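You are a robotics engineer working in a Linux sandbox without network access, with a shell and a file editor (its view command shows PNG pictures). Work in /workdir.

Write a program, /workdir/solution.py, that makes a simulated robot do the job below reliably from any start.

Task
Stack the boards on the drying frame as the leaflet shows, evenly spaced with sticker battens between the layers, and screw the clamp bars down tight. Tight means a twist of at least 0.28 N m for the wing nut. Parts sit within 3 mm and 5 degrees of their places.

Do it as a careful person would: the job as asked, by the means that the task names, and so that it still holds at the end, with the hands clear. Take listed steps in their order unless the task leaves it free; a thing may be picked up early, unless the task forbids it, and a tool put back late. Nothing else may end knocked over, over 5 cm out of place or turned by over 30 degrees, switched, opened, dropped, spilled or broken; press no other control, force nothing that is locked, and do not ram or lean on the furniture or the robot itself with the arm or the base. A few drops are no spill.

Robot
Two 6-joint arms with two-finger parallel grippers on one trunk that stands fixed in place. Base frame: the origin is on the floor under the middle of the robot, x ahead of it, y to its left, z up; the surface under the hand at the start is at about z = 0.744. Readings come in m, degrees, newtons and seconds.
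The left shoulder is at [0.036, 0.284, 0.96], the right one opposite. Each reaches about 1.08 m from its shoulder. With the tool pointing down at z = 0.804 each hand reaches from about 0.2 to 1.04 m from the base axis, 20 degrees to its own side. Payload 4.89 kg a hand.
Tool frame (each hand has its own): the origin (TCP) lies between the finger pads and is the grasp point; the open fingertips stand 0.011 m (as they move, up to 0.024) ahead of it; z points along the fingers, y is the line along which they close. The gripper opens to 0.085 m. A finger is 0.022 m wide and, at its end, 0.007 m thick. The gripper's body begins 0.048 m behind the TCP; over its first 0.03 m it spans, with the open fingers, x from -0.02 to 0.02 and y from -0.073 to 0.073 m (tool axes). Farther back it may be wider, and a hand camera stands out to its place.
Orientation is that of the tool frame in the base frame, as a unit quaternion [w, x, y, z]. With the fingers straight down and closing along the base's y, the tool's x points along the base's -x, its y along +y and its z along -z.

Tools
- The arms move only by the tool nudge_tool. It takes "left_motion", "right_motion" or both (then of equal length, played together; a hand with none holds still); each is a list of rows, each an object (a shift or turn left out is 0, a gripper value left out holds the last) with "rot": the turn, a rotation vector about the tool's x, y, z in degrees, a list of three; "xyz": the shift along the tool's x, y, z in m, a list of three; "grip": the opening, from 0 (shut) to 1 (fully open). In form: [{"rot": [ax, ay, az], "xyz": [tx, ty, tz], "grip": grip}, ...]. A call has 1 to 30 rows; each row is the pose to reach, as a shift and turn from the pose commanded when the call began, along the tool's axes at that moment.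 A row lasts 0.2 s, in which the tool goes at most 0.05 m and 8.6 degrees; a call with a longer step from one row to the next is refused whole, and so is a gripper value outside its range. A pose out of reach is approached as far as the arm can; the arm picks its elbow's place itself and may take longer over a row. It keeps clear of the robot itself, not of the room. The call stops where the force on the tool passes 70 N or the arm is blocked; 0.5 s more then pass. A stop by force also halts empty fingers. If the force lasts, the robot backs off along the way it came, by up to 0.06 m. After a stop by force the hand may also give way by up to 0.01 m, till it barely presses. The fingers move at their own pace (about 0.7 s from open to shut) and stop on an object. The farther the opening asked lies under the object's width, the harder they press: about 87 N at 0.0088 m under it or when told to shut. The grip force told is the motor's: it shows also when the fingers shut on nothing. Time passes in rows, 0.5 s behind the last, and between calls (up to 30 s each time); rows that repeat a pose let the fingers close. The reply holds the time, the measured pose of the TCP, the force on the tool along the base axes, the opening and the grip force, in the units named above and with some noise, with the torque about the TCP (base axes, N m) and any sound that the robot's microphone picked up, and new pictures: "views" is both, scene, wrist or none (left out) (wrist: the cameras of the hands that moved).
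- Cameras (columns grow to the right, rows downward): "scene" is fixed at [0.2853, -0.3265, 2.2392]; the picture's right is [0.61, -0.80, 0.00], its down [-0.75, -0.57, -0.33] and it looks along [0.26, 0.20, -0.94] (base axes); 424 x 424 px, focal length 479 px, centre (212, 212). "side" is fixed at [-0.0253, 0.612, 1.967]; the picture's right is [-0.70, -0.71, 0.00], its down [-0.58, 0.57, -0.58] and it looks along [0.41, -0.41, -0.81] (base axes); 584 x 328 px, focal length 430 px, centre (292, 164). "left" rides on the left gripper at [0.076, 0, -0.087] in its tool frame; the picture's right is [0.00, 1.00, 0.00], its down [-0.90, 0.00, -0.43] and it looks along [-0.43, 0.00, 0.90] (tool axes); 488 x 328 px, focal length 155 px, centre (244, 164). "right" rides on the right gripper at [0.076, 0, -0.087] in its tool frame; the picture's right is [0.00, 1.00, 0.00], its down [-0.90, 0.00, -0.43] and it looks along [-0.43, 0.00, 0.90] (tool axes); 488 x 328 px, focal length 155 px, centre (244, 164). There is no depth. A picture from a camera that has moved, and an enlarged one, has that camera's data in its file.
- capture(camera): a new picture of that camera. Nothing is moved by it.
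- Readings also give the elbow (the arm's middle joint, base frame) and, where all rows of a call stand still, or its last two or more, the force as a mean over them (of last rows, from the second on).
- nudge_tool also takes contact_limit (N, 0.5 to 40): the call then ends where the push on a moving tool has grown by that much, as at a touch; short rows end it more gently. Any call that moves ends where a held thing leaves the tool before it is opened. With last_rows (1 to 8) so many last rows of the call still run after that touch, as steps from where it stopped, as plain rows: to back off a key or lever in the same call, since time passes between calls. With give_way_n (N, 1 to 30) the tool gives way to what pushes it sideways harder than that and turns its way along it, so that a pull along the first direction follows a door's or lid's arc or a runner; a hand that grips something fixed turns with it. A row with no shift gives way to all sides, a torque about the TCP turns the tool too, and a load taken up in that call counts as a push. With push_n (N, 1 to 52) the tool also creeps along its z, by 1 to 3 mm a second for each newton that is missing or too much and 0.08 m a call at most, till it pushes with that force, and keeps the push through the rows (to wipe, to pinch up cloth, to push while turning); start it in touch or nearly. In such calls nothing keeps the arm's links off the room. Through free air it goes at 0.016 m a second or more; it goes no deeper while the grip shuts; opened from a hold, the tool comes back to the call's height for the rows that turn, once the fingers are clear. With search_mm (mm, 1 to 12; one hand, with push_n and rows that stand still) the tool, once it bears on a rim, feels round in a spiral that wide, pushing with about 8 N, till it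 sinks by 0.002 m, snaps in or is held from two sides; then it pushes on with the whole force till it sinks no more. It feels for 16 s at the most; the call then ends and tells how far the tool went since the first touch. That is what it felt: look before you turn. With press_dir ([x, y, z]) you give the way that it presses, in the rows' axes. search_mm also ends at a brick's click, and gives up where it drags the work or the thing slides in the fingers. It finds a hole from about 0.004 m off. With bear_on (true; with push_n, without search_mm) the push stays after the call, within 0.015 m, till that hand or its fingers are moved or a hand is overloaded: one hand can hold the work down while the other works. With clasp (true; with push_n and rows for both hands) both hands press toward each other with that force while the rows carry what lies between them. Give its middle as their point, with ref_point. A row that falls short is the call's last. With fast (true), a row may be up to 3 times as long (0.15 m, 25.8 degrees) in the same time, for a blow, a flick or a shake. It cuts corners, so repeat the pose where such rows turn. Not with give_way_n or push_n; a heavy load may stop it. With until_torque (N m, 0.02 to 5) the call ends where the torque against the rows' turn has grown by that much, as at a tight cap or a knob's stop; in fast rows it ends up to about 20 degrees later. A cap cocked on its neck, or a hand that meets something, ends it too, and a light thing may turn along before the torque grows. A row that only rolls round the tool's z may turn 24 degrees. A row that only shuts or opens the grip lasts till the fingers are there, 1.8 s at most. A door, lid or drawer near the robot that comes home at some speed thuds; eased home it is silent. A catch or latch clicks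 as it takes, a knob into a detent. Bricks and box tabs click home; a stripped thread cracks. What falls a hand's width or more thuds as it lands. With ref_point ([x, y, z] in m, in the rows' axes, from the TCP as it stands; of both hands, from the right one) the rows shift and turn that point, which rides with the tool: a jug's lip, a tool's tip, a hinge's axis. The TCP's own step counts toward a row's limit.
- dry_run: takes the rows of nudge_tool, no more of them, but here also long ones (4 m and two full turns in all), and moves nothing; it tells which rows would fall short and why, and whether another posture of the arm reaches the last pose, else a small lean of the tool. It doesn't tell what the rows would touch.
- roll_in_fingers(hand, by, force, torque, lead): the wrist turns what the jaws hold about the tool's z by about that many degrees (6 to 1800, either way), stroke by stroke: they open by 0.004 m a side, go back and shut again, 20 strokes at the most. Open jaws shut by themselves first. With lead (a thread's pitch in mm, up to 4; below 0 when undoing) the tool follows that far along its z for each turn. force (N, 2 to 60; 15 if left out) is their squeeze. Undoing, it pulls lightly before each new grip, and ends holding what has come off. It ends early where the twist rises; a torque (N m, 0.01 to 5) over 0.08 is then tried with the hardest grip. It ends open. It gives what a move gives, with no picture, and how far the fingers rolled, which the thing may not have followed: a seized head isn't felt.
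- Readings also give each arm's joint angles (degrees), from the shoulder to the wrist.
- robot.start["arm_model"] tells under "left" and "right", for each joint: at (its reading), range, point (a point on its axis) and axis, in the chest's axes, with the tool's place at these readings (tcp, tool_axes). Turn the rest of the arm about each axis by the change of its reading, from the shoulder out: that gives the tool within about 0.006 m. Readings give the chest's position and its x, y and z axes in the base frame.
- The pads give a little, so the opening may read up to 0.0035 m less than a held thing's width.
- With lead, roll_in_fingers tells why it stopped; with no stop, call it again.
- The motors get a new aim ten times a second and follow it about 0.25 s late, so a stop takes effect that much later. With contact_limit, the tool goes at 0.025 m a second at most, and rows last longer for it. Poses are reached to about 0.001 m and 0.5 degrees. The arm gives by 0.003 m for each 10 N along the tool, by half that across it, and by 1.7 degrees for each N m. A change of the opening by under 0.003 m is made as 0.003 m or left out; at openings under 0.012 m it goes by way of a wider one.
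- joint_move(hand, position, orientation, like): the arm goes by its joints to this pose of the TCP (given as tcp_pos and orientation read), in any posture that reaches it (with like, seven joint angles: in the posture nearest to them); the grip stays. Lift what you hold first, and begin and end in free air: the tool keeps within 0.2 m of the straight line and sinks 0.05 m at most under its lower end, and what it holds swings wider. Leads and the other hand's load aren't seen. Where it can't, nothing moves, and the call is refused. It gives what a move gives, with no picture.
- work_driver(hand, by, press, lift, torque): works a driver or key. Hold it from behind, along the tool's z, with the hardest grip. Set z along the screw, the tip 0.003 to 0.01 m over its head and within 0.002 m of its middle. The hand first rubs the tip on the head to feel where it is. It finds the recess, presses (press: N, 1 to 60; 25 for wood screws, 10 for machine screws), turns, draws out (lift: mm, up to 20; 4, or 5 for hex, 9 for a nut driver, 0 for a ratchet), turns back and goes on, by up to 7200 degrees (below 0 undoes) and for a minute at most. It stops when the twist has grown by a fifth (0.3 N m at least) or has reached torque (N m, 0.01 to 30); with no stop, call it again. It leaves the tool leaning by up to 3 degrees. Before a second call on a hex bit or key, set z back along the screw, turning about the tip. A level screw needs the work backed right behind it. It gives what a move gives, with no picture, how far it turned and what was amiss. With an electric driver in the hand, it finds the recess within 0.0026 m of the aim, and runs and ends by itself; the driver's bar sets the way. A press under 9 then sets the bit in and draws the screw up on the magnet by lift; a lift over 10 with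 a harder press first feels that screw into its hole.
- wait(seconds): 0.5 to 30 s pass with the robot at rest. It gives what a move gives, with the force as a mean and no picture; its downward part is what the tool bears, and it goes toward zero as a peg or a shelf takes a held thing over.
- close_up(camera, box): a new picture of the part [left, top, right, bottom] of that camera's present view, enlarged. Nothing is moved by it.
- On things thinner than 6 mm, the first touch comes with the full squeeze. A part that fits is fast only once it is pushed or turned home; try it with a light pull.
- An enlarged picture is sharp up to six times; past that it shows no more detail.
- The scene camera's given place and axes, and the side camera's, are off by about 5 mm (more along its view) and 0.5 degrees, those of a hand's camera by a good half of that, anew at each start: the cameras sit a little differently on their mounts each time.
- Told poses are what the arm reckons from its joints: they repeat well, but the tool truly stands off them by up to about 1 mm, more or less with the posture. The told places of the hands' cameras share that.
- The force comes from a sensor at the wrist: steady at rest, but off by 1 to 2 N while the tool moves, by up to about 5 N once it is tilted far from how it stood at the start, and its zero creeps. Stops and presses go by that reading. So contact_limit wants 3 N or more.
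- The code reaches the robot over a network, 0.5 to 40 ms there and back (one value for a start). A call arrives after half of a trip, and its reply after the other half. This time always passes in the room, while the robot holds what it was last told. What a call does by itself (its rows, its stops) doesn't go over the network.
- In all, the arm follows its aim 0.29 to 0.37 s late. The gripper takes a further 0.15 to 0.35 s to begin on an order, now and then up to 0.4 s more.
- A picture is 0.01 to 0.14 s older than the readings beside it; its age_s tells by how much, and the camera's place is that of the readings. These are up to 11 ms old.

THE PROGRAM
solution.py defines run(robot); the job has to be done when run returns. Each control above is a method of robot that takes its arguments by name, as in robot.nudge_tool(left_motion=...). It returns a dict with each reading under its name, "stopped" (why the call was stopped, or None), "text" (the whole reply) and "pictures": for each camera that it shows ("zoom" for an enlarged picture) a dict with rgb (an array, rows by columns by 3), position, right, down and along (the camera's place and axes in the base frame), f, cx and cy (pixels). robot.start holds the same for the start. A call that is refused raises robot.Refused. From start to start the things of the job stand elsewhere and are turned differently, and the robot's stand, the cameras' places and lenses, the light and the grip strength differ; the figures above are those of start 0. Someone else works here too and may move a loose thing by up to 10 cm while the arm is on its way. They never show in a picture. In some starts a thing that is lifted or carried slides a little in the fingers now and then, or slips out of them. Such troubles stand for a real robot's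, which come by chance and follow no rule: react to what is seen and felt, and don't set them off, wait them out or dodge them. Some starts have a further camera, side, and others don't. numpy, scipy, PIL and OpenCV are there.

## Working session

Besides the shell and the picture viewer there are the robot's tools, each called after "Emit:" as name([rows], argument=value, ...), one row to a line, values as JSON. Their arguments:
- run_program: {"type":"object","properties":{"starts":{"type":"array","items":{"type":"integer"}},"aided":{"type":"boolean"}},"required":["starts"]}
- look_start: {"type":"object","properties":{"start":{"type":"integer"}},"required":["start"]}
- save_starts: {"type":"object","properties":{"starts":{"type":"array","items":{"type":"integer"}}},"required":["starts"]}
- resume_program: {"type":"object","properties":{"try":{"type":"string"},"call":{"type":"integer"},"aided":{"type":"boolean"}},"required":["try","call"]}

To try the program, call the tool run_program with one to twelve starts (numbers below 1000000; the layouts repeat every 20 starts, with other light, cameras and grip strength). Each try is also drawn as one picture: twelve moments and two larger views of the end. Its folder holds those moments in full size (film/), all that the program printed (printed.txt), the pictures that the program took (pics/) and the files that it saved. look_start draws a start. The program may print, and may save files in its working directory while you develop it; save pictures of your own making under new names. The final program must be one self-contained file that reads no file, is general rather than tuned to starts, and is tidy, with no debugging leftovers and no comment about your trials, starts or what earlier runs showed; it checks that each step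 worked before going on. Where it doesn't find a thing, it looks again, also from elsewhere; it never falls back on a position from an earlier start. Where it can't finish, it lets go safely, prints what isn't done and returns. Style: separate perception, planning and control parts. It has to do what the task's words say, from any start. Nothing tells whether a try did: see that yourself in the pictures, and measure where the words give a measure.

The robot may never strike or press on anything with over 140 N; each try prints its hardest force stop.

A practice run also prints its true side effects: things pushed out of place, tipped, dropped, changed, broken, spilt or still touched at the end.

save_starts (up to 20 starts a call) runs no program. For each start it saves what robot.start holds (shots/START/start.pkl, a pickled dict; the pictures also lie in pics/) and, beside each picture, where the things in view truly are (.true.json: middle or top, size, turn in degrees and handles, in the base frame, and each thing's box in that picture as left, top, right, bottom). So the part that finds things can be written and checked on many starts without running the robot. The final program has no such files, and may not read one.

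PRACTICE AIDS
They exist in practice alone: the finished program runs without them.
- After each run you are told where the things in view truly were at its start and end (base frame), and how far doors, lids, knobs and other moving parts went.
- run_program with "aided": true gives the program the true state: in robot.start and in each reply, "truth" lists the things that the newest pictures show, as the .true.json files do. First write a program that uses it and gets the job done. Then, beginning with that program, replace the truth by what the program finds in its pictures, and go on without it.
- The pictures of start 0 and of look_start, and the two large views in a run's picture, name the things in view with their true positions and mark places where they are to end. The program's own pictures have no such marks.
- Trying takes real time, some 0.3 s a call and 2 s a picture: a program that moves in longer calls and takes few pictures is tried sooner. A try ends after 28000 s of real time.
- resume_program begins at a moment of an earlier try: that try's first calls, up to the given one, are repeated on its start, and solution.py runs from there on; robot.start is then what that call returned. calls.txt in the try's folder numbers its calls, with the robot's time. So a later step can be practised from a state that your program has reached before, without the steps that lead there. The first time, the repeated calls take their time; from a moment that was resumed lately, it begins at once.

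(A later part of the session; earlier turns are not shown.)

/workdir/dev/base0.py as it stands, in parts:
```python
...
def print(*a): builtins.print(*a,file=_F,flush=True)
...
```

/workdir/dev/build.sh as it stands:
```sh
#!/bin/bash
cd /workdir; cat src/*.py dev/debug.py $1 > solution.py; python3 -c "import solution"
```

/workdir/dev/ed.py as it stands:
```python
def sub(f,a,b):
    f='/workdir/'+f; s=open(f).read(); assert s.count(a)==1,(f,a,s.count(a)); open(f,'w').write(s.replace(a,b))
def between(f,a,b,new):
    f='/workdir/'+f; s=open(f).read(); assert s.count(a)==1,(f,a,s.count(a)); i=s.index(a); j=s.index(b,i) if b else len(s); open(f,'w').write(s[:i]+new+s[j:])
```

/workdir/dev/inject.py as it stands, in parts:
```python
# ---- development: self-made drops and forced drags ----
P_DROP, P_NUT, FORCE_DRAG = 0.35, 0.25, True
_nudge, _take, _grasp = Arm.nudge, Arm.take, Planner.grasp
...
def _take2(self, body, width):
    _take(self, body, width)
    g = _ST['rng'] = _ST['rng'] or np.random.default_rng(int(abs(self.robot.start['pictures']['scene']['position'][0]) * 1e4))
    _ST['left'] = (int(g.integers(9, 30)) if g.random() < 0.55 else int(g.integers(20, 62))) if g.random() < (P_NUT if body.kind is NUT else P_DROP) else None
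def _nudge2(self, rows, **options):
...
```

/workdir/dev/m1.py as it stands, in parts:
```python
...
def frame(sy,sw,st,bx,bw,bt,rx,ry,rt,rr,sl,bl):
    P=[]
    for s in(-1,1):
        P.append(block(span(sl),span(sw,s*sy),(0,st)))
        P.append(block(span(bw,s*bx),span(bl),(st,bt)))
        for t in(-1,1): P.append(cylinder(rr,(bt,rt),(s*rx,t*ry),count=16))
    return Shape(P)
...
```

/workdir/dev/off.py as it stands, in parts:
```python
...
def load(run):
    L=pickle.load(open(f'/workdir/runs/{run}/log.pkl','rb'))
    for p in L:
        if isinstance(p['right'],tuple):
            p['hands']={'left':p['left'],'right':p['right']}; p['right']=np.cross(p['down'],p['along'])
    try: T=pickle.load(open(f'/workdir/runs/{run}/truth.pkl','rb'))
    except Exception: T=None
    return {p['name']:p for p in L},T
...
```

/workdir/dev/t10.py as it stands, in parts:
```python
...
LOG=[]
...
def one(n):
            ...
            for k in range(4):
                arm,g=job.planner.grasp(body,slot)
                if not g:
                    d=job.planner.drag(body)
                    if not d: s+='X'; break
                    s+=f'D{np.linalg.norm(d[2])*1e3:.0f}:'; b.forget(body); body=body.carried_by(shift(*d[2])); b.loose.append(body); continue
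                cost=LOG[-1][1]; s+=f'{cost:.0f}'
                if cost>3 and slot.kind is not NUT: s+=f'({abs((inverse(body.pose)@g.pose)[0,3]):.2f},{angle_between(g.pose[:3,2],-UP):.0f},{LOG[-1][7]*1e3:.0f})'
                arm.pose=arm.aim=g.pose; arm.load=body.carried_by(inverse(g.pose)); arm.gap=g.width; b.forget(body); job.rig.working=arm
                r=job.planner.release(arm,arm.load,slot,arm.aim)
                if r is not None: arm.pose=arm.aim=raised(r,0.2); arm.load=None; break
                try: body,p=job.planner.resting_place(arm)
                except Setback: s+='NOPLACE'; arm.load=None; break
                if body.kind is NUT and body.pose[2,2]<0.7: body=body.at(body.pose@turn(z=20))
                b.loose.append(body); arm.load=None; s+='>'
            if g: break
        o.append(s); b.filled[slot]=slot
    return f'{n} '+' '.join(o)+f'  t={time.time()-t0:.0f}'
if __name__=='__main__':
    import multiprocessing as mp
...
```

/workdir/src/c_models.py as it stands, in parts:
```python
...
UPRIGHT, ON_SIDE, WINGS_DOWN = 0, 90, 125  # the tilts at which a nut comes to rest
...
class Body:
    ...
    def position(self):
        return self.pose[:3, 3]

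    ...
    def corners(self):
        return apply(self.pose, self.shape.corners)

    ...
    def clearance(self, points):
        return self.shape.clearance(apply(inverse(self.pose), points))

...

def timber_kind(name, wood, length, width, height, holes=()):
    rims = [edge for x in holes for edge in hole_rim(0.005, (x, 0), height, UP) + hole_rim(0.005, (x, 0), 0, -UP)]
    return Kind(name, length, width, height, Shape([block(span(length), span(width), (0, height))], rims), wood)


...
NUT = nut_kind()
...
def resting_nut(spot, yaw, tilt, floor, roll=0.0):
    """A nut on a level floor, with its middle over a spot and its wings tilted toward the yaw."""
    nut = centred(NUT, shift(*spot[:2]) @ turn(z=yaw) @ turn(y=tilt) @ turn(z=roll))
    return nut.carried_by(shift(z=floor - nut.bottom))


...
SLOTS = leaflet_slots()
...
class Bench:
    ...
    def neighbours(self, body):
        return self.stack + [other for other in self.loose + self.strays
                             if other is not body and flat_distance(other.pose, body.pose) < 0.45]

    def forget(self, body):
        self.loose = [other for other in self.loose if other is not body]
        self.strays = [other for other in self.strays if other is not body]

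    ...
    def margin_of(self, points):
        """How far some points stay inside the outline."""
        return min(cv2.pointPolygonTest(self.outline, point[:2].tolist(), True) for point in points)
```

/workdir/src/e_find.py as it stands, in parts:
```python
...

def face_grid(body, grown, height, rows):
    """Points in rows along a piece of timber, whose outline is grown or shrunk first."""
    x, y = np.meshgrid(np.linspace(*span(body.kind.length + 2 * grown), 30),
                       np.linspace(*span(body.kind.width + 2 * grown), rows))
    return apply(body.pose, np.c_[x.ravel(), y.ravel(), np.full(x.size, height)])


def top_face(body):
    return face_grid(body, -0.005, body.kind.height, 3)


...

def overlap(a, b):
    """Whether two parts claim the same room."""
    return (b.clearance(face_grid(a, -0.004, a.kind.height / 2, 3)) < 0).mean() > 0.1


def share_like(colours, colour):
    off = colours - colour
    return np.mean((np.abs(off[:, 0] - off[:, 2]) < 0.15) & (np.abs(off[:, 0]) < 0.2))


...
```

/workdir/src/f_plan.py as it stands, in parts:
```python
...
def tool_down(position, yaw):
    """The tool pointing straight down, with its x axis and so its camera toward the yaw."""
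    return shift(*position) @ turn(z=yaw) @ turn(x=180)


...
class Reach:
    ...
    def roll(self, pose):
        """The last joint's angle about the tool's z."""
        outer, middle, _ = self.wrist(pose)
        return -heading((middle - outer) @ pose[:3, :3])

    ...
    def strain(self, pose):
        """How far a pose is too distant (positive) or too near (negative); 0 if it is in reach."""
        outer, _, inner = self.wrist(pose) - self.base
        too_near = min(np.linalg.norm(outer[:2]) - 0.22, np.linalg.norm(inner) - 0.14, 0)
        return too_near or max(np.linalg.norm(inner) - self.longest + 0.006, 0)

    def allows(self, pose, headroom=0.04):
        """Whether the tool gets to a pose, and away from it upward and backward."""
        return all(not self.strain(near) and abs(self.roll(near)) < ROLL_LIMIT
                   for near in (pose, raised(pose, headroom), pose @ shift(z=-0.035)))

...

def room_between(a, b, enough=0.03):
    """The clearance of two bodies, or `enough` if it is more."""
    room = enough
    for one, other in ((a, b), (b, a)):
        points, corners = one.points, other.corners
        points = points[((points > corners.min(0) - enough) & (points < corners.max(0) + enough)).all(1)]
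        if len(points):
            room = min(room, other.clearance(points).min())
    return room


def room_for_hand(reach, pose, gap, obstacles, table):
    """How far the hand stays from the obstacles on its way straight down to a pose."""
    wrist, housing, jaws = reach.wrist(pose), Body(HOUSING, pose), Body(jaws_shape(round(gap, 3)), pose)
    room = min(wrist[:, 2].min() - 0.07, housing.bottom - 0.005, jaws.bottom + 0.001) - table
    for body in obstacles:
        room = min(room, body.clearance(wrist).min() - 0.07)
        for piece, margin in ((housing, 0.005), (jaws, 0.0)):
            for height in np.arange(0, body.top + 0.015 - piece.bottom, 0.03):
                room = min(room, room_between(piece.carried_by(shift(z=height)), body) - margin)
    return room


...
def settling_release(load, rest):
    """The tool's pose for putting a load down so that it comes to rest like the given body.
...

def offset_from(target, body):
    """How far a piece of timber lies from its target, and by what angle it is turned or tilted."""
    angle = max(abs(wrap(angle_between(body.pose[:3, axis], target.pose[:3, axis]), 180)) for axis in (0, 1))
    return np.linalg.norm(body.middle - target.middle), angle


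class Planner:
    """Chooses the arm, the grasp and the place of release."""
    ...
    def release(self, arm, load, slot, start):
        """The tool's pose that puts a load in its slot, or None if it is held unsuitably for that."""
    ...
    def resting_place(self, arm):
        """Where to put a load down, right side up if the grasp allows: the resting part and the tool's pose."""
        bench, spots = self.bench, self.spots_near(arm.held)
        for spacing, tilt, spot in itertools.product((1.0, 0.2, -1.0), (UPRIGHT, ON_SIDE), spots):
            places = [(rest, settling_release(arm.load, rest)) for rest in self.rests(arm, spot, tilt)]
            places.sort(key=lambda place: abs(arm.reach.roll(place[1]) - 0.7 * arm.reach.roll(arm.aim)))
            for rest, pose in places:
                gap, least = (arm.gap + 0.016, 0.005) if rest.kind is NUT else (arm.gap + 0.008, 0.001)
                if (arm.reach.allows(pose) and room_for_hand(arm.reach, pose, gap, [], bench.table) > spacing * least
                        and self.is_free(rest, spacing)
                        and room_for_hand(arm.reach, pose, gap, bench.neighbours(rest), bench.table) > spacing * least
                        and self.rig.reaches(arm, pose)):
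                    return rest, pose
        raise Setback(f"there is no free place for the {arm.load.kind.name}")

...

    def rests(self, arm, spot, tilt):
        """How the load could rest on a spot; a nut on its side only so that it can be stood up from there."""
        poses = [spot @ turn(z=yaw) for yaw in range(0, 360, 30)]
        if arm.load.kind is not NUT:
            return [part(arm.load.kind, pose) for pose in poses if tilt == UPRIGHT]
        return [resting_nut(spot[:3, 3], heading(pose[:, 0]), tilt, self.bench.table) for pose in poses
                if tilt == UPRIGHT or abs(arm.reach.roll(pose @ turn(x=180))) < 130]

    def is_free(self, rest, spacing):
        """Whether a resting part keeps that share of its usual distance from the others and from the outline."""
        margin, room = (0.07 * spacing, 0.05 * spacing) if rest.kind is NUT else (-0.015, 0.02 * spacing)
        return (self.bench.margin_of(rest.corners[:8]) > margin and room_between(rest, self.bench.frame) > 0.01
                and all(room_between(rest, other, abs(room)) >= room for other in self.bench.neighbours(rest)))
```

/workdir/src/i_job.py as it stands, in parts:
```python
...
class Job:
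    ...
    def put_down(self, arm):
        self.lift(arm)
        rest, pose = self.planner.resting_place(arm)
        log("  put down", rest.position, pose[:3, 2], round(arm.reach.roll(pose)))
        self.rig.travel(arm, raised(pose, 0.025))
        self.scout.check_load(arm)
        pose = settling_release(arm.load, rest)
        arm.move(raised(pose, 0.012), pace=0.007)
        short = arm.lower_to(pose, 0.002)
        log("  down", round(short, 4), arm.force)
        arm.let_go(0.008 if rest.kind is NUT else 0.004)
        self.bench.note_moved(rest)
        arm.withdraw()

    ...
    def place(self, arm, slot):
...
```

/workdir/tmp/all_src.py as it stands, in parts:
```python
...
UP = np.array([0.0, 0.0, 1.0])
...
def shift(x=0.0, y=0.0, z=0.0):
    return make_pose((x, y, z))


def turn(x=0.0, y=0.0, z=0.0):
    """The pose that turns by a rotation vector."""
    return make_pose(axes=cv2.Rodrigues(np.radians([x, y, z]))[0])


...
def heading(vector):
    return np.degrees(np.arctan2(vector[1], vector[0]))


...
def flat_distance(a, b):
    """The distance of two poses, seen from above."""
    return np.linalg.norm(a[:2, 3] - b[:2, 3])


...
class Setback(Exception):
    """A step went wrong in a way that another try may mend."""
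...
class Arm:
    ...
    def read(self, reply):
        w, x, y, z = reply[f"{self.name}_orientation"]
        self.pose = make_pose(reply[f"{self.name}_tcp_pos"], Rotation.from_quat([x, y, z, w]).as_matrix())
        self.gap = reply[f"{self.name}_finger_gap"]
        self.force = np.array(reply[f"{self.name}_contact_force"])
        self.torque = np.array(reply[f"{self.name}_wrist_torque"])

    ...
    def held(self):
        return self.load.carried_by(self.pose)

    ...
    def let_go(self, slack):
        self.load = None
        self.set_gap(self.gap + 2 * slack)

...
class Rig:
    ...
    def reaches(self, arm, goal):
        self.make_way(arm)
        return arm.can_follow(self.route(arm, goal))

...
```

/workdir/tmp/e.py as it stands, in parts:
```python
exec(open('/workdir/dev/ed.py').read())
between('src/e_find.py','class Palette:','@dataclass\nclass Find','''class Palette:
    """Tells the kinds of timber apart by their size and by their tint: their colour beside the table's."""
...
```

```bash
cd /workdir && python3 - <<'E'
import sys,re; sys.path.insert(0,'dev')
from ed import *
def cut(f,a,b):
    s=open(f).read(); i=s.index(a); j=s.index(b,i); open(f,'w').write(s[:i]+s[j:]); return s[i:j]
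t=cut('src/e_find.py','def face_grid','def top_face')+cut('src/e_find.py','def overlap','def share_like')+cut('src/f_plan.py','def room_between','def room_for_hand')
sub('src/c_models.py','def timber_kind(',t+'def timber_kind(')
s=open('dev/t18.py').read(); s=re.sub(r'    G=\[stray.*\n','',s); open('dev/t18.py','w').write(s)
sub('dev/t10.py',"                r=job.planner.release(","""                if len(sys.argv)>1 and SLOTS.index(slot) in (0,3,6,13):
                    t1=time.time(); rest,p=job.planner.resting_place(arm); s+=f'[{min(room_between(rest,x) for x in b.neighbours(rest))*1e3:.0f}mm {time.time()-t1:.0f}s]'
                r=job.planner.release(""")
sub('dev/t10.py',"b.forget(body); job.rig.working=arm","b.forget(body); b.vacated.append(body.pose); job.rig.working=arm")
E
timeout 100 python3 dev/t18.py | grep -v fallen | tr '\n' ' '; timeout 470 python3 dev/t10.py rest
```

```text
== 103 303 -> 0.97 1.2 == 106 382 -> 0.98 1.1 == 110 173 -> 0.97 1.1 == 111 89 -> 0.26 2.1 == 103 177 -> 0.97 1.0 == 103 89 -> 0.99 0.9 == 106 177 -> 1.0 1.0 0 3(0.05,0,2)[30mm 1s] 0 0 0[20mm 0s] 1 0 0[30mm 0s] 0 0 0 0 0 0 0[30mm 0s] 0 ? ? ? ?  t=2
1 0[30mm 0s] 0 4(0.05,16,5) 1[22mm 1s] 0 0 0[28mm 0s] 0 0 2 0 0 0 0[30mm 0s] 0 ? ? ? ?  t=2
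2 0[21mm 0s] 1 0 1[29mm 0s] 1 0 0[30mm 0s] 0 0 3 0 0 0 1[30mm 0s] 0 ? ? ? ?  t=1
3 1[20mm 0s] 0 0 1[26mm 0s] 0 0 0[30mm 0s] 0 0 0 0 0 0 1[21mm 0s] 0 ? ? ? ?  t=1
4 0[30mm 0s] 1 0 2[30mm 0s] 2 3(0.05,5,5) 0[27mm 0s] 0 0 0 0 0 0 0[21mm 0s] 0 ? ? ? ?  t=1
5 0[30mm 0s] 1 0 3[30mm 0s] 4(0.05,0,0) 2 0[26mm 0s] 0 0 0 0 0 0 1[21mm 0s] 0 ? ? ? ?  t=2
6 3(0.06,28,5)[29mm 0s] 3(0.05,0,-0) 0 0[21mm 0s] 1 3 0[25mm 0s] 0 0 0 0 0 0 0[20mm 0s] 0 ? ? ? ?  t=1
7 0[30mm 0s] 0 0 0[23mm 0s] 0 1 0[30mm 0s] 0 0 0 0 0 0 2[19mm 0s] 0 ? ? ? ?  t=1
8 3(0.06,28,5)[25mm 0s] 0 3 2[30mm 1s] 0 1 0[21mm 0s] 0 0 0 0 0 0 0[30mm 0s] 0 ? ? ? ?  t=2
9 2[23mm 0s] 0 0 4(0.03,0,0)[21mm 0s] 0 3(0.05,0,2) 2[30mm 0s] 0 0 0 0 0 0 0[17mm 0s] 0 ? ? ? ?  t=2
10 0[22mm 0s] 0 0 0[23mm 0s] 0 1 0[30mm 0s] 0 0 0 0 0 0 0[30mm 0s] 0 ? ? ? ?  t=1
11 2[20mm 0s] 3 0 2[21mm 0s] 0 0 3(0.05,0,2)[30mm 0s] 0 0 0 0 0 0 0[30mm 0s] 0 ? ? ? ?  t=2
12 0[28mm 0s] 0 2 1[30mm 0s] 0 0 1[30mm 0s] 0 0 1 0 0 0 0[30mm 0s] 0 ? ? ? ?  t=1
13 0[30mm 0s] 0 0 0[27mm 0s] 0 0 0[30mm 0s] 0 1 0 0 0 0 0[17mm 0s] 0 ? ? ? ?  t=1
14 0[23mm 0s] 0 0 0[28mm 0s] 0 1 0[25mm 0s] 0 10(0.03,13,-1) 0 0 0 0 0[30mm 0s] 0 ? ? ? ?  t=4
15 0[30mm 0s] 0 0 0[30mm 0s] 1 0 1[29mm 0s] 0 0 0 0 0 0 0[20mm 0s] 0 ? ? ? ?  t=1
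16 0[20mm 0s] 0 0 0[30mm 0s] 0 1 0[21mm 0s] 0 0 1 0 0 0 0[30mm 0s] 7(0.02,13,3) ? ? ? ?  t=1
17 0[30mm 0s] 0 4(0.05,16,5) 0[25mm 0s] 3 0 1[30mm 0s] 0 0 0 0 0 0 0[30mm 0s] 0 ? ? ? ?  t=1
18 0[30mm 0s] 0 0 1[28mm 0s] 1 0 0[24mm 0s] 0 0 0 0 0 0 0[30mm 0s] 0 ? ? ? ?  t=1
19 0[30mm 0s] 0 0 4(0.02,0,-1)[22mm 0s] 4(0.02,0,0) 3 0[30mm 0s] 0 0 0 0 0 0 1[21mm 0s] 0 ? ? ? ?  t=3
```

```bash
cd /workdir && python3 - <<'E'
import json,glob,collections
c=collections.Counter()
for f in glob.glob('shots/*/pics/*.true.json'):
    for t in json.load(open(f))['things']: c[t['name']]+=1
print(c)
E
ls runs/028_start103 runs/026_start114; tail -5 runs/026_start114/printed.txt
```

```text
Counter({'sticker batten': 1280, 'dark board': 960, 'orange board': 960, 'pale board': 960, 'clamp bar': 640, 'drying frame': 320})
runs/026_start114:
calls.txt
film
film.png
out.txt
pics
printed.txt
rec.pkl
solution.py

runs/028_start103:
calls.txt
film
film.png
out.txt
pics
printed.txt
rec.pkl
solution.py
Setback: the sticker batten is no longer where it was
Setback: the fingers met something beside the sticker batten
Setback: the fingers met something beside the sticker batten
Setback: the fingers are not beside the nut's wings
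The stack is built and all wing nuts are tight.
```

```bash
cd /workdir && python3 - <<'E'
import sys,re; sys.path.insert(0,'dev')
from ed import *
between('dev/t10.py',"    b.loose+=[resting_nut(t","    o=[]; t0","""    k=0
    while k<4:
        x=resting_nut(b.frame.position+rng.uniform(-.3,.3,3),rng.uniform(0,360),(0,90,90,125)[k],b.table)
        if x.position[0]>0.27 and b.margin_of([x.position])>-0.05 and all(room_between(x,o)>0.015 for o in b.neighbours(x)) and flat_distance(x.pose,b.frame.pose)>0.17: b.loose.append(x); k+=1
""")
E
timeout 570 python3 dev/t10.py | awk '{print $1,$(NF-4),$(NF-3),$(NF-2),$(NF-1),$NF}'
python3 - <<'E'
import pickle
for s in range(100,120): print(s,int(abs(pickle.load(open(f'/workdir/shots/{s}/start.pkl','rb'))['pictures']['scene']['position'][0])*1e4),end='; ')
E
```

```text
0 8>0 9>9>0 11>10>0 0 t=7
1 D30:9>9>0 8>0 0 9>0 t=8
2 11>9>0 15>15>9>0 9>9>0 X t=17
3 0 9>9>0 14>0 9>0 t=6
4 20>20>20>20> 15>15>15>15> 15>15>15>15> 15>15>15>15> t=55
5 8>0 9>9>0 5 9>1 t=6
6 8>0 12>9>0 0 14>9>0 t=7
7 0 8>0 17>14>0 10>9>0 t=7
8 8>0 8>0 14>10>0 0 t=6
9 0 16>9>0 17>10>0 9>0 t=12
10 9>9>0 8>0 9>0 0 t=5
11 0 9>9>0 9>0 9>0 t=6
12 0 9>9>5 14>0 8>5 t=6
13 8>0 9>9>0 8>0 1 t=5
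14 16>10>0 2 9>0 9>9>5 t=12
15 12>0 9>0 6 9>9>5 t=6
16 8>0 8>0 9>9>5 0 t=6
17 9>0 9>0 11>10>0 0 t=6
18 12>10>0 D60:10>9>0 15>0 X t=11
19 9>9>0 0 9>0 8>5 t=7
100 3931; 101 1940; 102 3009; 103 2980; 104 3409; 105 3864; 106 2211; 107 9202; 108 936; 109 1136; 110 2053; 111 3157; 112 4442; 113 1636; 114 3726; 115 3492; 116 2661; 117 3361; 118 2905; 119 4654; 
```

```bash
cd /workdir && cat > tmp/x.py <<'E'
src=open('/workdir/dev/t10.py').read().split("if __name__")[0]; exec(src)
rp=Planner.resting_place
def rp2(s,arm):
    r,p=rp(s,arm); print('   rest',r.position.round(3),r.pose[2,2].round(2),'tool z',p[:3,2].round(2),'margin',round(s.bench.margin_of(r.corners[:8]),3),'frame room',round(room_between(r,s.bench.frame,0.2),3),'hand room',round(room_for_hand(arm.reach,p,arm.gap+0.016,[],s.bench.table),4)); return r,p
Planner.resting_place=rp2
gp=Planner.grasp
def gp2(s,body,slot):
    o=gp(s,body,slot)
    if slot.kind is NUT: print(SLOTS.index(slot),body.position.round(3),body.pose[2,2].round(2),*LOG[-1])
    return o
Planner.grasp=gp2
sys.argv=sys.argv[:1]+[]
import os
print(one(int(os.environ['N'])))
E
N=4 python3 tmp/x.py | cut -c1-190 | head -12
```

```text
15 [ 0.923 -0.103  0.734] 1.0   grasp 20.18 right [ 0.    -0.007  0.028] [-0.089  0.33  -0.94 ] 0.0322 room 0.0037 roll -100
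   rest [ 0.923 -0.103  0.734] 1.0 tool z [ 0.09  0.33 -0.94] margin 0.026 frame room 0.107 hand room 0.0039
15 [ 0.923 -0.103  0.734] 1.0   grasp 20.11 right [ 0.    -0.007  0.028] [ 0.088  0.331 -0.94 ] 0.0322 room 0.0037 roll -67
   rest [ 0.923 -0.103  0.734] 1.0 tool z [ 0.09  0.33 -0.94] margin 0.026 frame room 0.107 hand room 0.0039
15 [ 0.923 -0.103  0.734] 1.0   grasp 20.0 right [ 0.    -0.007  0.028] [ 0.088  0.331 -0.94 ] 0.0322 room 0.0037 roll -67
   rest [ 0.923 -0.103  0.734] 1.0 tool z [ 0.09  0.33 -0.94] margin 0.026 frame room 0.107 hand room 0.0039
15 [ 0.923 -0.103  0.734] 1.0   grasp 20.0 right [ 0.    -0.007  0.028] [ 0.088  0.331 -0.94 ] 0.0322 room 0.0037 roll -67
   rest [ 0.923 -0.103  0.734] 1.0 tool z [ 0.09  0.33 -0.94] margin 0.026 frame room 0.107 hand room 0.0039
16 [ 0.923 -0.103  0.734] 1.0   grasp 15.0 right [ 0.    -0.007  0.028] [ 0.088  0.331 -0.94 ] 0.0322 room 0.0037 roll -67
   rest [ 0.923 -0.103  0.734] 1.0 tool z [ 0.09  0.33 -0.94] margin 0.026 frame room 0.107 hand room 0.0039
16 [ 0.923 -0.103  0.734] 1.0   grasp 15.0 right [ 0.    -0.007  0.028] [ 0.088  0.331 -0.94 ] 0.0322 room 0.0037 roll -67
   rest [ 0.923 -0.103  0.734] 1.0 tool z [ 0.09  0.33 -0.94] margin 0.026 frame room 0.107 hand room 0.0039
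```

```bash
cd /workdir && python3 - <<'E'
import sys,re; sys.path.insert(0,'dev')
from ed import *
between('src/f_plan.py','        bench, spots = self.bench, self.spots_near','    def rests(self','''        bench, spots = self.bench, self.spots_for(arm)
        gap = arm.gap + 2 * release_slack(arm.load)
        for spacing, tilt, spot in itertools.product((1.0, 0.2, -1.0), (UPRIGHT, ON_SIDE), spots):
            places = [(rest, settling_release(arm.load, rest)) for rest in self.rests(arm, spot, tilt)]
            places.sort(key=lambda place: abs(arm.reach.roll(place[1]) - 0.7 * arm.reach.roll(arm.aim)))
            for rest, pose in places:
                if (arm.reach.allows(pose) and room_for_hand(arm.reach, pose, gap, [], bench.table) > 0.003 * spacing
                        and self.is_free(rest, spacing)
                        and room_for_hand(arm.reach, pose, gap, bench.neighbours(rest), bench.table) > 0.003 * spacing
                        and self.rig.reaches(arm, pose)):
                    return rest, pose
        raise Setback(f"there is no free place for the {arm.load.kind.name}")

    def spots_for(self, arm):
        """Poses on the table, in easy reach and away from the stack: a grid, and where parts have lain."""
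        def suits(point):
            return (bench.margin_of([point]) > 0 and bench.frame.clearance(point[None])[0] > 0.11
                    and not any(arm.reach.strain(tool_down(point + height * UP, 0)) for height in (0, 0.15)))

        bench = self.bench
        grid = [shift(0.03 * x, 0.03 * y) @ bench.frame.pose for x, y in itertools.product(range(-25, 26), repeat=2)]
        spots = [shift(*pose[:2, 3], bench.table) @ turn(z=heading(pose[:, 0])) for pose in grid + bench.vacated]
        handy = shift(*(2 * arm.held.position + (0.42, 0, 0)) / 3)  # toward where both hands work with ease
        return sorted((spot for spot in spots if suits(spot[:3, 3])), key=lambda spot: flat_distance(spot, handy))

''')
sub('src/f_plan.py','def offset_from(','''def release_slack(load):
    """How far each finger opens to let a load settle on the table."""
    return 0.008 if load.kind is NUT else 0.004


def offset_from(''')
sub('src/i_job.py','arm.let_go(0.008 if rest.kind is NUT else 0.004)','arm.let_go(release_slack(rest))')
E
timeout 400 python3 dev/t10.py | awk '{print $1,$(NF-4),$(NF-3),$(NF-2),$(NF-1),$NF}' | tr '\n' '|'; echo; N=2 python3 tmp/x.py | cut -c1-190 | tail -7;  N=18 python3 tmp/x.py | cut -c1-190 | tail -3
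```

```text
0 8>0 9>9>0 11>10>0 0 t=4|1 D30:9>9>0 8>0 0 9>0 t=5|2 11>9>0 15>9>0 9>9>0 X t=10|3 0 9>9>0 14>0 9>0 t=3|4 20>0 8>0 8>0 9>9>0 t=3|5 8>0 9>9>0 5 9>1 t=3|6 8>0 12>9>0 0 14>10>0 t=4|7 0 8>0 17>14>0 10>9>0 t=4|8 8>0 8>0 14>9>0 0 t=3|9 0 16>9>0 17>10>0 9>0 t=6|10 9>9>0 8>0 9>0 0 t=2|11 0 9>9>0 9>0 9>0 t=3|12 0 9>9>0 14>0 8>5 t=3|13 8>0 9>9>0 8>0 1 t=3|14 16>10>0 2 9>0 9>9>5 t=8|15 12>0 9>0 6 9>9>5 t=3|16 8>0 8>0 9>14>5 0 t=2|17 9>0 9>0 11>10>0 0 t=3|18 12>10>0 D60:10>9>0 15>0 X t=8|19 9>10>0 0 9>0 8>5 t=4|
17 [ 0.954 -0.185  0.754] -0.57   grasp 8.99 right [-0.015  0.     0.005] [-0.  0. -1.] 0.0562 room 0.0048 roll -14
   rest [ 0.796 -0.289  0.749] 0.0 tool z [-0.5  -0.28 -0.82] margin 0.107 frame room 0.093 hand room 0.0032
17 [ 0.796 -0.289  0.749] 0.0   grasp 8.87 right [-0.011  0.004  0.015] [-0.  0. -1.] 0.0548 room 0.0017 roll -30
   rest [ 0.667 -0.294  0.74 ] 1.0 tool z [-0.86 -0.14 -0.5 ] margin 0.225 frame room 0.089 hand room 0.0053
17 [ 0.667 -0.294  0.74 ] 1.0   grasp 0.0 right [0.   0.   0.03] [-0.  0. -1.] 0.0562 room 0.0118 roll -30
18 [0.947 0.086 0.74 ] 1.0   grasp inf
2 0 1 0 1 1 0 0 0 0 3 0 0 0 1 0 11>9>0 15>9>0 9>9>0 X  t=9
17 [0.698 0.235 0.731] 1.0   grasp 0.09 right [0.   0.   0.03] [-0.  0. -1.] 0.0562 room 0.0118 roll 15
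18 [ 0.95  -0.027  0.731] 1.0   grasp inf
18 0 0 0 1 1 0 0 0 0 0 0 0 0 0 0 12>10>0 D60:10>9>0 15>0 X  t=8
```

```bash
cd /workdir && python3 - <<'E'
import sys,re; sys.path.insert(0,'dev')
from ed import *
sub('dev/inject.py','P_DROP, P_NUT, FORCE_DRAG = 0.35, 0.25, True','P_DROP, P_NUT, FORCE_DRAG = 0.35, 0.3, False\nCLEAN = {3009, 3864}')
sub('dev/inject.py',"    _take(self, body, width)\n","    _take(self, body, width)\n    if int(abs(self.robot.start['pictures']['scene']['position'][0]) * 1e4) in CLEAN: return\n")
E
dev/build.sh dev/inject.py
```

```text
(no output)
```

Emit:
run_program(starts=[102,105,110,111])

```text
start 102: the program ran to its end; ended at 1181 s after 654 calls; force stops 0; side effects: none; picture: runs/029_start102/film.png
truly, at the start (base frame, m): drying frame middle [0.667, -0.024, 0.819], turned -91.0 degrees; dark board middle [0.476, 0.349, 0.749], turned -95.0 degrees; dark board middle [0.779, 0.31, 0.749], turned -91.0 degrees; dark board middle [0.458, -0.443, 0.749], turned -93.0 degrees; sticker batten middle [0.603, -0.374, 0.747], turned 86.0 degrees; sticker batten middle [0.675, -0.35, 0.747], turned -92.0 degrees; orange board middle [0.554, 0.375, 0.749], turned 92.0 degrees; orange board middle [0.696, 0.301, 0.749], turned -95.0 degrees; orange board middle [0.931, 0.332, 0.749], turned -93.0 degrees; sticker batten middle [0.724, -0.38, 0.747], turned -89.0 degrees; sticker batten middle [0.772, -0.393, 0.747], turned -92.0 degrees; pale board middle [0.624, 0.295, 0.749], turned -90.0 degrees; pale board middle [0.843, 0.277, 0.749], turned -89.0 degrees; pale board middle [0.53, -0.409, 0.749], turned -87.0 degrees; clamp bar middle [0.824, -0.39, 0.751], turned -92.0 degrees; clamp bar middle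 [0.881, -0.351, 0.751], turned -91.0 degrees
truly, at the end (base frame, m): drying frame middle [0.672, -0.026, 0.819], turned -90.0 degrees; dark board middle [0.672, -0.027, 0.795], turned -90.0 degrees; dark board middle [0.609, -0.026, 0.795], turned -90.0 degrees; dark board middle [0.734, -0.026, 0.795], turned -90.0 degrees; sticker batten middle [0.672, 0.084, 0.811], turned -180.0 degrees; sticker batten middle [0.672, -0.136, 0.811], turned 180.0 degrees; orange board middle [0.609, -0.026, 0.827], turned 90.0 degrees; orange board middle [0.671, -0.026, 0.827], turned -90.0 degrees; orange board middle [0.732, -0.025, 0.827], turned -90.0 degrees; sticker batten middle [0.671, -0.136, 0.843], turned 0.0 degrees; sticker batten middle [0.672, 0.084, 0.843], turned 0.0 degrees; pale board middle [0.73, -0.026, 0.859], turned -90.0 degrees; pale board middle [0.671, -0.026, 0.859], turned -91.0 degrees; pale board middle [0.612, -0.027, 0.859], turned -90.0 degrees; clamp bar middle [0.673, 0.084, 0.879], turned 0.0 degrees; clamp bar middle [0.672, -0.136, 0.879], turned -180.0 degrees
Setback: the dark board is no longer where it was
Setback: the wing nut slipped out of the fingers
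Setback: the wing nut slipped out of the fingers
Setback: the wing nut slipped out of the fingers
Setback: the wing nut slipped out of the fingers
Setback: stopped in row 1 (right hand): the held thing left the tool; the commanded pose is now the measured one
Setback: a pose was out of reach
Setback: a pose was out of reach
Setback: a pose was out of reach
Setback: a pose was out of reach
Setback: a pose was out of reach
Giving up: a pose was out of reach
Setback: a pose was out of reach
Setback: a pose was out of reach
Setback: a pose was out of reach
Setback: a pose was out of reach
Setback: a pose was out of reach
Setback: a pose was out of reach
Setback: a pose was out of reach
Setback: a pose was out of reach
Setback: a pose was out of reach
Setback: a pose was out of reach
The hands could not be cleared: a pose was out of reach
Not done. Not in place: wing nut, wing nut, wing nut. Wing nuts not tight: 4.

start 105: the program ran to its end; ended at 1536 s after 833 calls; force stops 0; side effects: none; picture: runs/029_start105/film.png
truly, at the start (base frame, m): drying frame middle [0.631, -0.016, 0.813], turned -79.0 degrees; dark board middle [0.329, 0.285, 0.742], turned -79.0 degrees; dark board middle [0.635, 0.324, 0.742], turned -76.0 degrees; dark board middle [0.481, -0.437, 0.742], turned -72.0 degrees; sticker batten middle [0.646, -0.413, 0.74], turned -77.0 degrees; sticker batten middle [0.69, -0.364, 0.74], turned -79.0 degrees; orange board middle [0.41, 0.278, 0.742], turned -77.0 degrees; orange board middle [0.556, 0.329, 0.742], turned -74.0 degrees; orange board middle [0.764, 0.387, 0.742], turned -82.0 degrees; sticker batten middle [0.73, -0.342, 0.74], turned -77.0 degrees; sticker batten middle [0.783, -0.33, 0.74], turned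 -77.0 degrees; pale board middle [0.463, 0.323, 0.742], turned -78.0 degrees; pale board middle [0.698, 0.328, 0.742], turned -78.0 degrees; pale board middle [0.573, -0.394, 0.742], turned -76.0 degrees; clamp bar middle [0.832, -0.319, 0.744], turned -79.0 degrees; clamp bar middle [0.87, -0.216, 0.744], turned 103.0 degrees
truly, at the end (base frame, m): drying frame middle [0.646, -0.026, 0.813], turned -78.0 degrees; dark board middle [0.643, -0.027, 0.788], turned -77.0 degrees; dark board middle [0.584, -0.04, 0.788], turned -79.0 degrees; dark board middle [0.703, -0.013, 0.788], turned -78.0 degrees; sticker batten middle [0.623, 0.081, 0.836], turned 12.0 degrees; sticker batten middle [0.669, -0.134, 0.836], turned -168.0 degrees; orange board middle [0.585, -0.039, 0.82], turned -79.0 degrees; orange board middle [0.643, -0.027, 0.82], turned -78.0 degrees; orange board middle [0.701, -0.015, 0.82], turned -78.0 degrees; sticker batten middle [0.669, -0.134, 0.804], turned -168.0 degrees; sticker batten middle [0.623, 0.081, 0.804], turned 12.0 degrees; pale board middle [0.587, -0.04, 0.852], turned -80.0 degrees; pale board middle [0.64, -0.028, 0.852], turned -79.0 degrees; pale board middle [0.698, -0.015, 0.852], turned -78.0 degrees; clamp bar middle [0.622, 0.08, 0.872], turned 12.0 degrees; clamp bar middle [0.67, -0.134, 0.872], turned 12.0 degrees
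Setback: the dark board slipped out of the fingers
Setback: the orange board slipped out of the fingers
Setback: the wing nut slipped out of the fingers
Setback: the wing nut is no longer where it was
Setback: the wing nut has turned in the fingers
Setback: the wing nut slipped out of the fingers
Setback: the frame is not where it was
Setback: the frame is not where it was
Setback: the frame is not where it was
Setback: the frame is not where it was
Setback: the frame is not where it was
Setback: the frame is not where it was
Giving up: the frame is not where it was
Not done. Not in place: wing nut. Wing nuts not tight: 4.

start 110: the program ran to its end; ended at 2005 s after 1229 calls; force stops 0; side effects: none; picture: runs/029_start110/film.png
truly, at the start (base frame, m): drying frame middle [0.593, 0.067, 0.816], turned -101.0 degrees; dark board middle [0.467, 0.448, 0.746], turned -102.0 degrees; dark board middle [0.756, 0.404, 0.746], turned -103.0 degrees; dark board middle [0.34, -0.212, 0.746], turned -96.0 degrees; sticker batten middle [0.476, -0.259, 0.744], turned 81.0 degrees; sticker batten middle [0.533, -0.241, 0.744], turned -98.0 degrees; orange board middle [0.538, 0.408, 0.746], turned -98.0 degrees; orange board middle [0.68, 0.392, 0.746], turned -101.0 degrees; orange board middle [0.901, 0.329, 0.746], turned -102.0 degrees; sticker batten middle [0.578, -0.3, 0.744], turned -102.0 degrees; sticker batten middle [0.632, -0.287, 0.744], turned -101.0 degrees; pale board middle [0.607, 0.406, 0.746], turned -101.0 degrees; pale board middle [0.815, 0.265, 0.746], turned -104.0 degrees; pale board middle [0.402, -0.257, 0.746], turned -101.0 degrees; clamp bar middle [0.693, -0.279, 0.748], turned -100.0 degrees; clamp bar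 middle [0.755, -0.279, 0.748], turned 77.0 degrees
truly, at the end (base frame, m): drying frame middle [0.656, 0.367, 0.816], turned -103.0 degrees; dark board middle [0.661, 0.365, 0.792], turned -105.0 degrees; dark board middle [0.595, 0.381, 0.792], turned -103.0 degrees; dark board middle [0.715, 0.344, 0.792], turned -103.0 degrees; sticker batten middle [0.661, 0.431, 0.821], turned 176.0 degrees; sticker batten middle [0.632, 0.26, 0.808], turned -13.0 degrees; orange board middle [0.572, 0.303, 0.822], turned -102.0 degrees; orange board middle [0.809, 0.316, 0.787], turned -168.0 degrees; orange board middle [0.582, 0.149, 0.79], turned -102.0 degrees; sticker batten middle [0.578, -0.3, 0.744], turned -102.0 degrees; sticker batten middle [0.632, -0.287, 0.744], turned -101.0 degrees; pale board middle [0.675, 0.67, 0.746], turned -105.0 degrees; pale board middle [0.815, 0.265, 0.746], turned -104.0 degrees; pale board middle [0.402, -0.257, 0.746], turned -101.0 degrees; clamp bar middle [0.693, -0.279, 0.748], turned -100.0 degrees; clamp bar middle [0.755, -0.279, 0.748], turned 77.0 degrees
Setback: the sticker batten slipped out of the fingers
Setback: the sticker batten slipped out of the fingers
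Setback: the orange board slipped out of the fingers
Setback: the orange board slipped out of the fingers
Setback: the frame is not where it was
Setback: the frame is not where it was
Setback: the frame is not where it was
Setback: the frame is not where it was
Setback: the frame is not where it was
Setback: the frame is not where it was
Setback: the frame is not where it was
Setback: the orange board slipped out of the fingers
Setback: the frame is not where it was
Giving up: the frame is not where it was
Not done. Not in place: dark board, dark board, dark board, sticker batten, orange board, orange board, orange board, sticker batten, sticker batten, pale board, pale board, pale board, clamp bar, clamp bar, wing nut, wing nut, wing nut, wing nut. Wing nuts not tight: 4.

start 111: the program ran to its end; ended at 1400 s after 735 calls; force stops 0; side effects: dr board was dropped, not set down; dr board was dropped, not set down; dr board was dropped, not set down; picture: runs/029_start111/film.png
truly, at the start (base frame, m): drying frame middle [0.537, -0.024, 0.818], turned -95.0 degrees; dark board middle [0.359, 0.353, 0.747], turned -91.0 degrees; dark board middle [0.662, 0.381, 0.747], turned -94.0 degrees; dark board middle [0.311, -0.395, 0.747], turned -94.0 degrees; sticker batten middle [0.45, -0.342, 0.745], turned -94.0 degrees; sticker batten middle [0.492, -0.363, 0.745], turned -95.0 degrees; orange board middle [0.446, 0.332, 0.747], turned -94.0 degrees; orange board middle [0.594, 0.297, 0.747], turned -94.0 degrees; orange board middle [0.803, 0.294, 0.747], turned -92.0 degrees; sticker batten middle [0.562, -0.332, 0.745], turned -97.0 degrees; sticker batten middle [0.617, -0.34, 0.745], turned -94.0 degrees; pale board middle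 [0.505, 0.319, 0.747], turned -95.0 degrees; pale board middle [0.723, 0.306, 0.747], turned -96.0 degrees; pale board middle [0.382, -0.364, 0.747], turned -91.0 degrees; clamp bar middle [0.675, -0.346, 0.749], turned 92.0 degrees; clamp bar middle [0.775, -0.397, 0.749], turned -98.0 degrees
truly, at the end (base frame, m): drying frame middle [0.537, -0.024, 0.818], turned -95.0 degrees; dark board middle [0.537, -0.025, 0.793], turned -95.0 degrees; dark board middle [0.476, -0.02, 0.793], turned -94.0 degrees; dark board middle [0.599, -0.029, 0.793], turned -95.0 degrees; sticker batten middle [0.45, -0.342, 0.745], turned -94.0 degrees; sticker batten middle [0.492, -0.363, 0.745], turned -95.0 degrees; orange board middle [0.568, 0.275, 0.747], turned -95.0 degrees; orange board middle [0.778, -0.054, 0.747], turned -95.0 degrees; orange board middle [0.803, 0.294, 0.747], turned -92.0 degrees; sticker batten middle [0.528, -0.134, 0.809], turned -4.0 degrees; sticker batten middle [0.546, 0.085, 0.809], turned -4.0 degrees; pale board middle [0.502, 0.319, 0.747], turned -94.0 degrees; pale board middle [0.723, 0.306, 0.747], turned -96.0 degrees; pale board middle [0.382, -0.364, 0.747], turned -91.0 degrees; clamp bar middle [0.675, -0.346, 0.749], turned 92.0 degrees; clamp bar middle [0.775, -0.397, 0.749], turned -98.0 degrees
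Setback: the dark board slipped out of the fingers
Setback: the dark board slipped out of the fingers
Setback: the dark board slipped out of the fingers
Setback: the sticker batten slipped out of the fingers
Setback: the sticker batten does not go down into its place
Setback: the orange board slipped out of the fingers
Setback: the orange board slipped out of the fingers
Giving up: no dark board was found that the fingers can get at
Not done. Not in place: dark board, orange board, orange board, orange board, sticker batten, sticker batten, pale board, pale board, pale board, clamp bar, clamp bar, wing nut, wing nut, wing nut, wing nut. Wing nuts not tight: 4.
```

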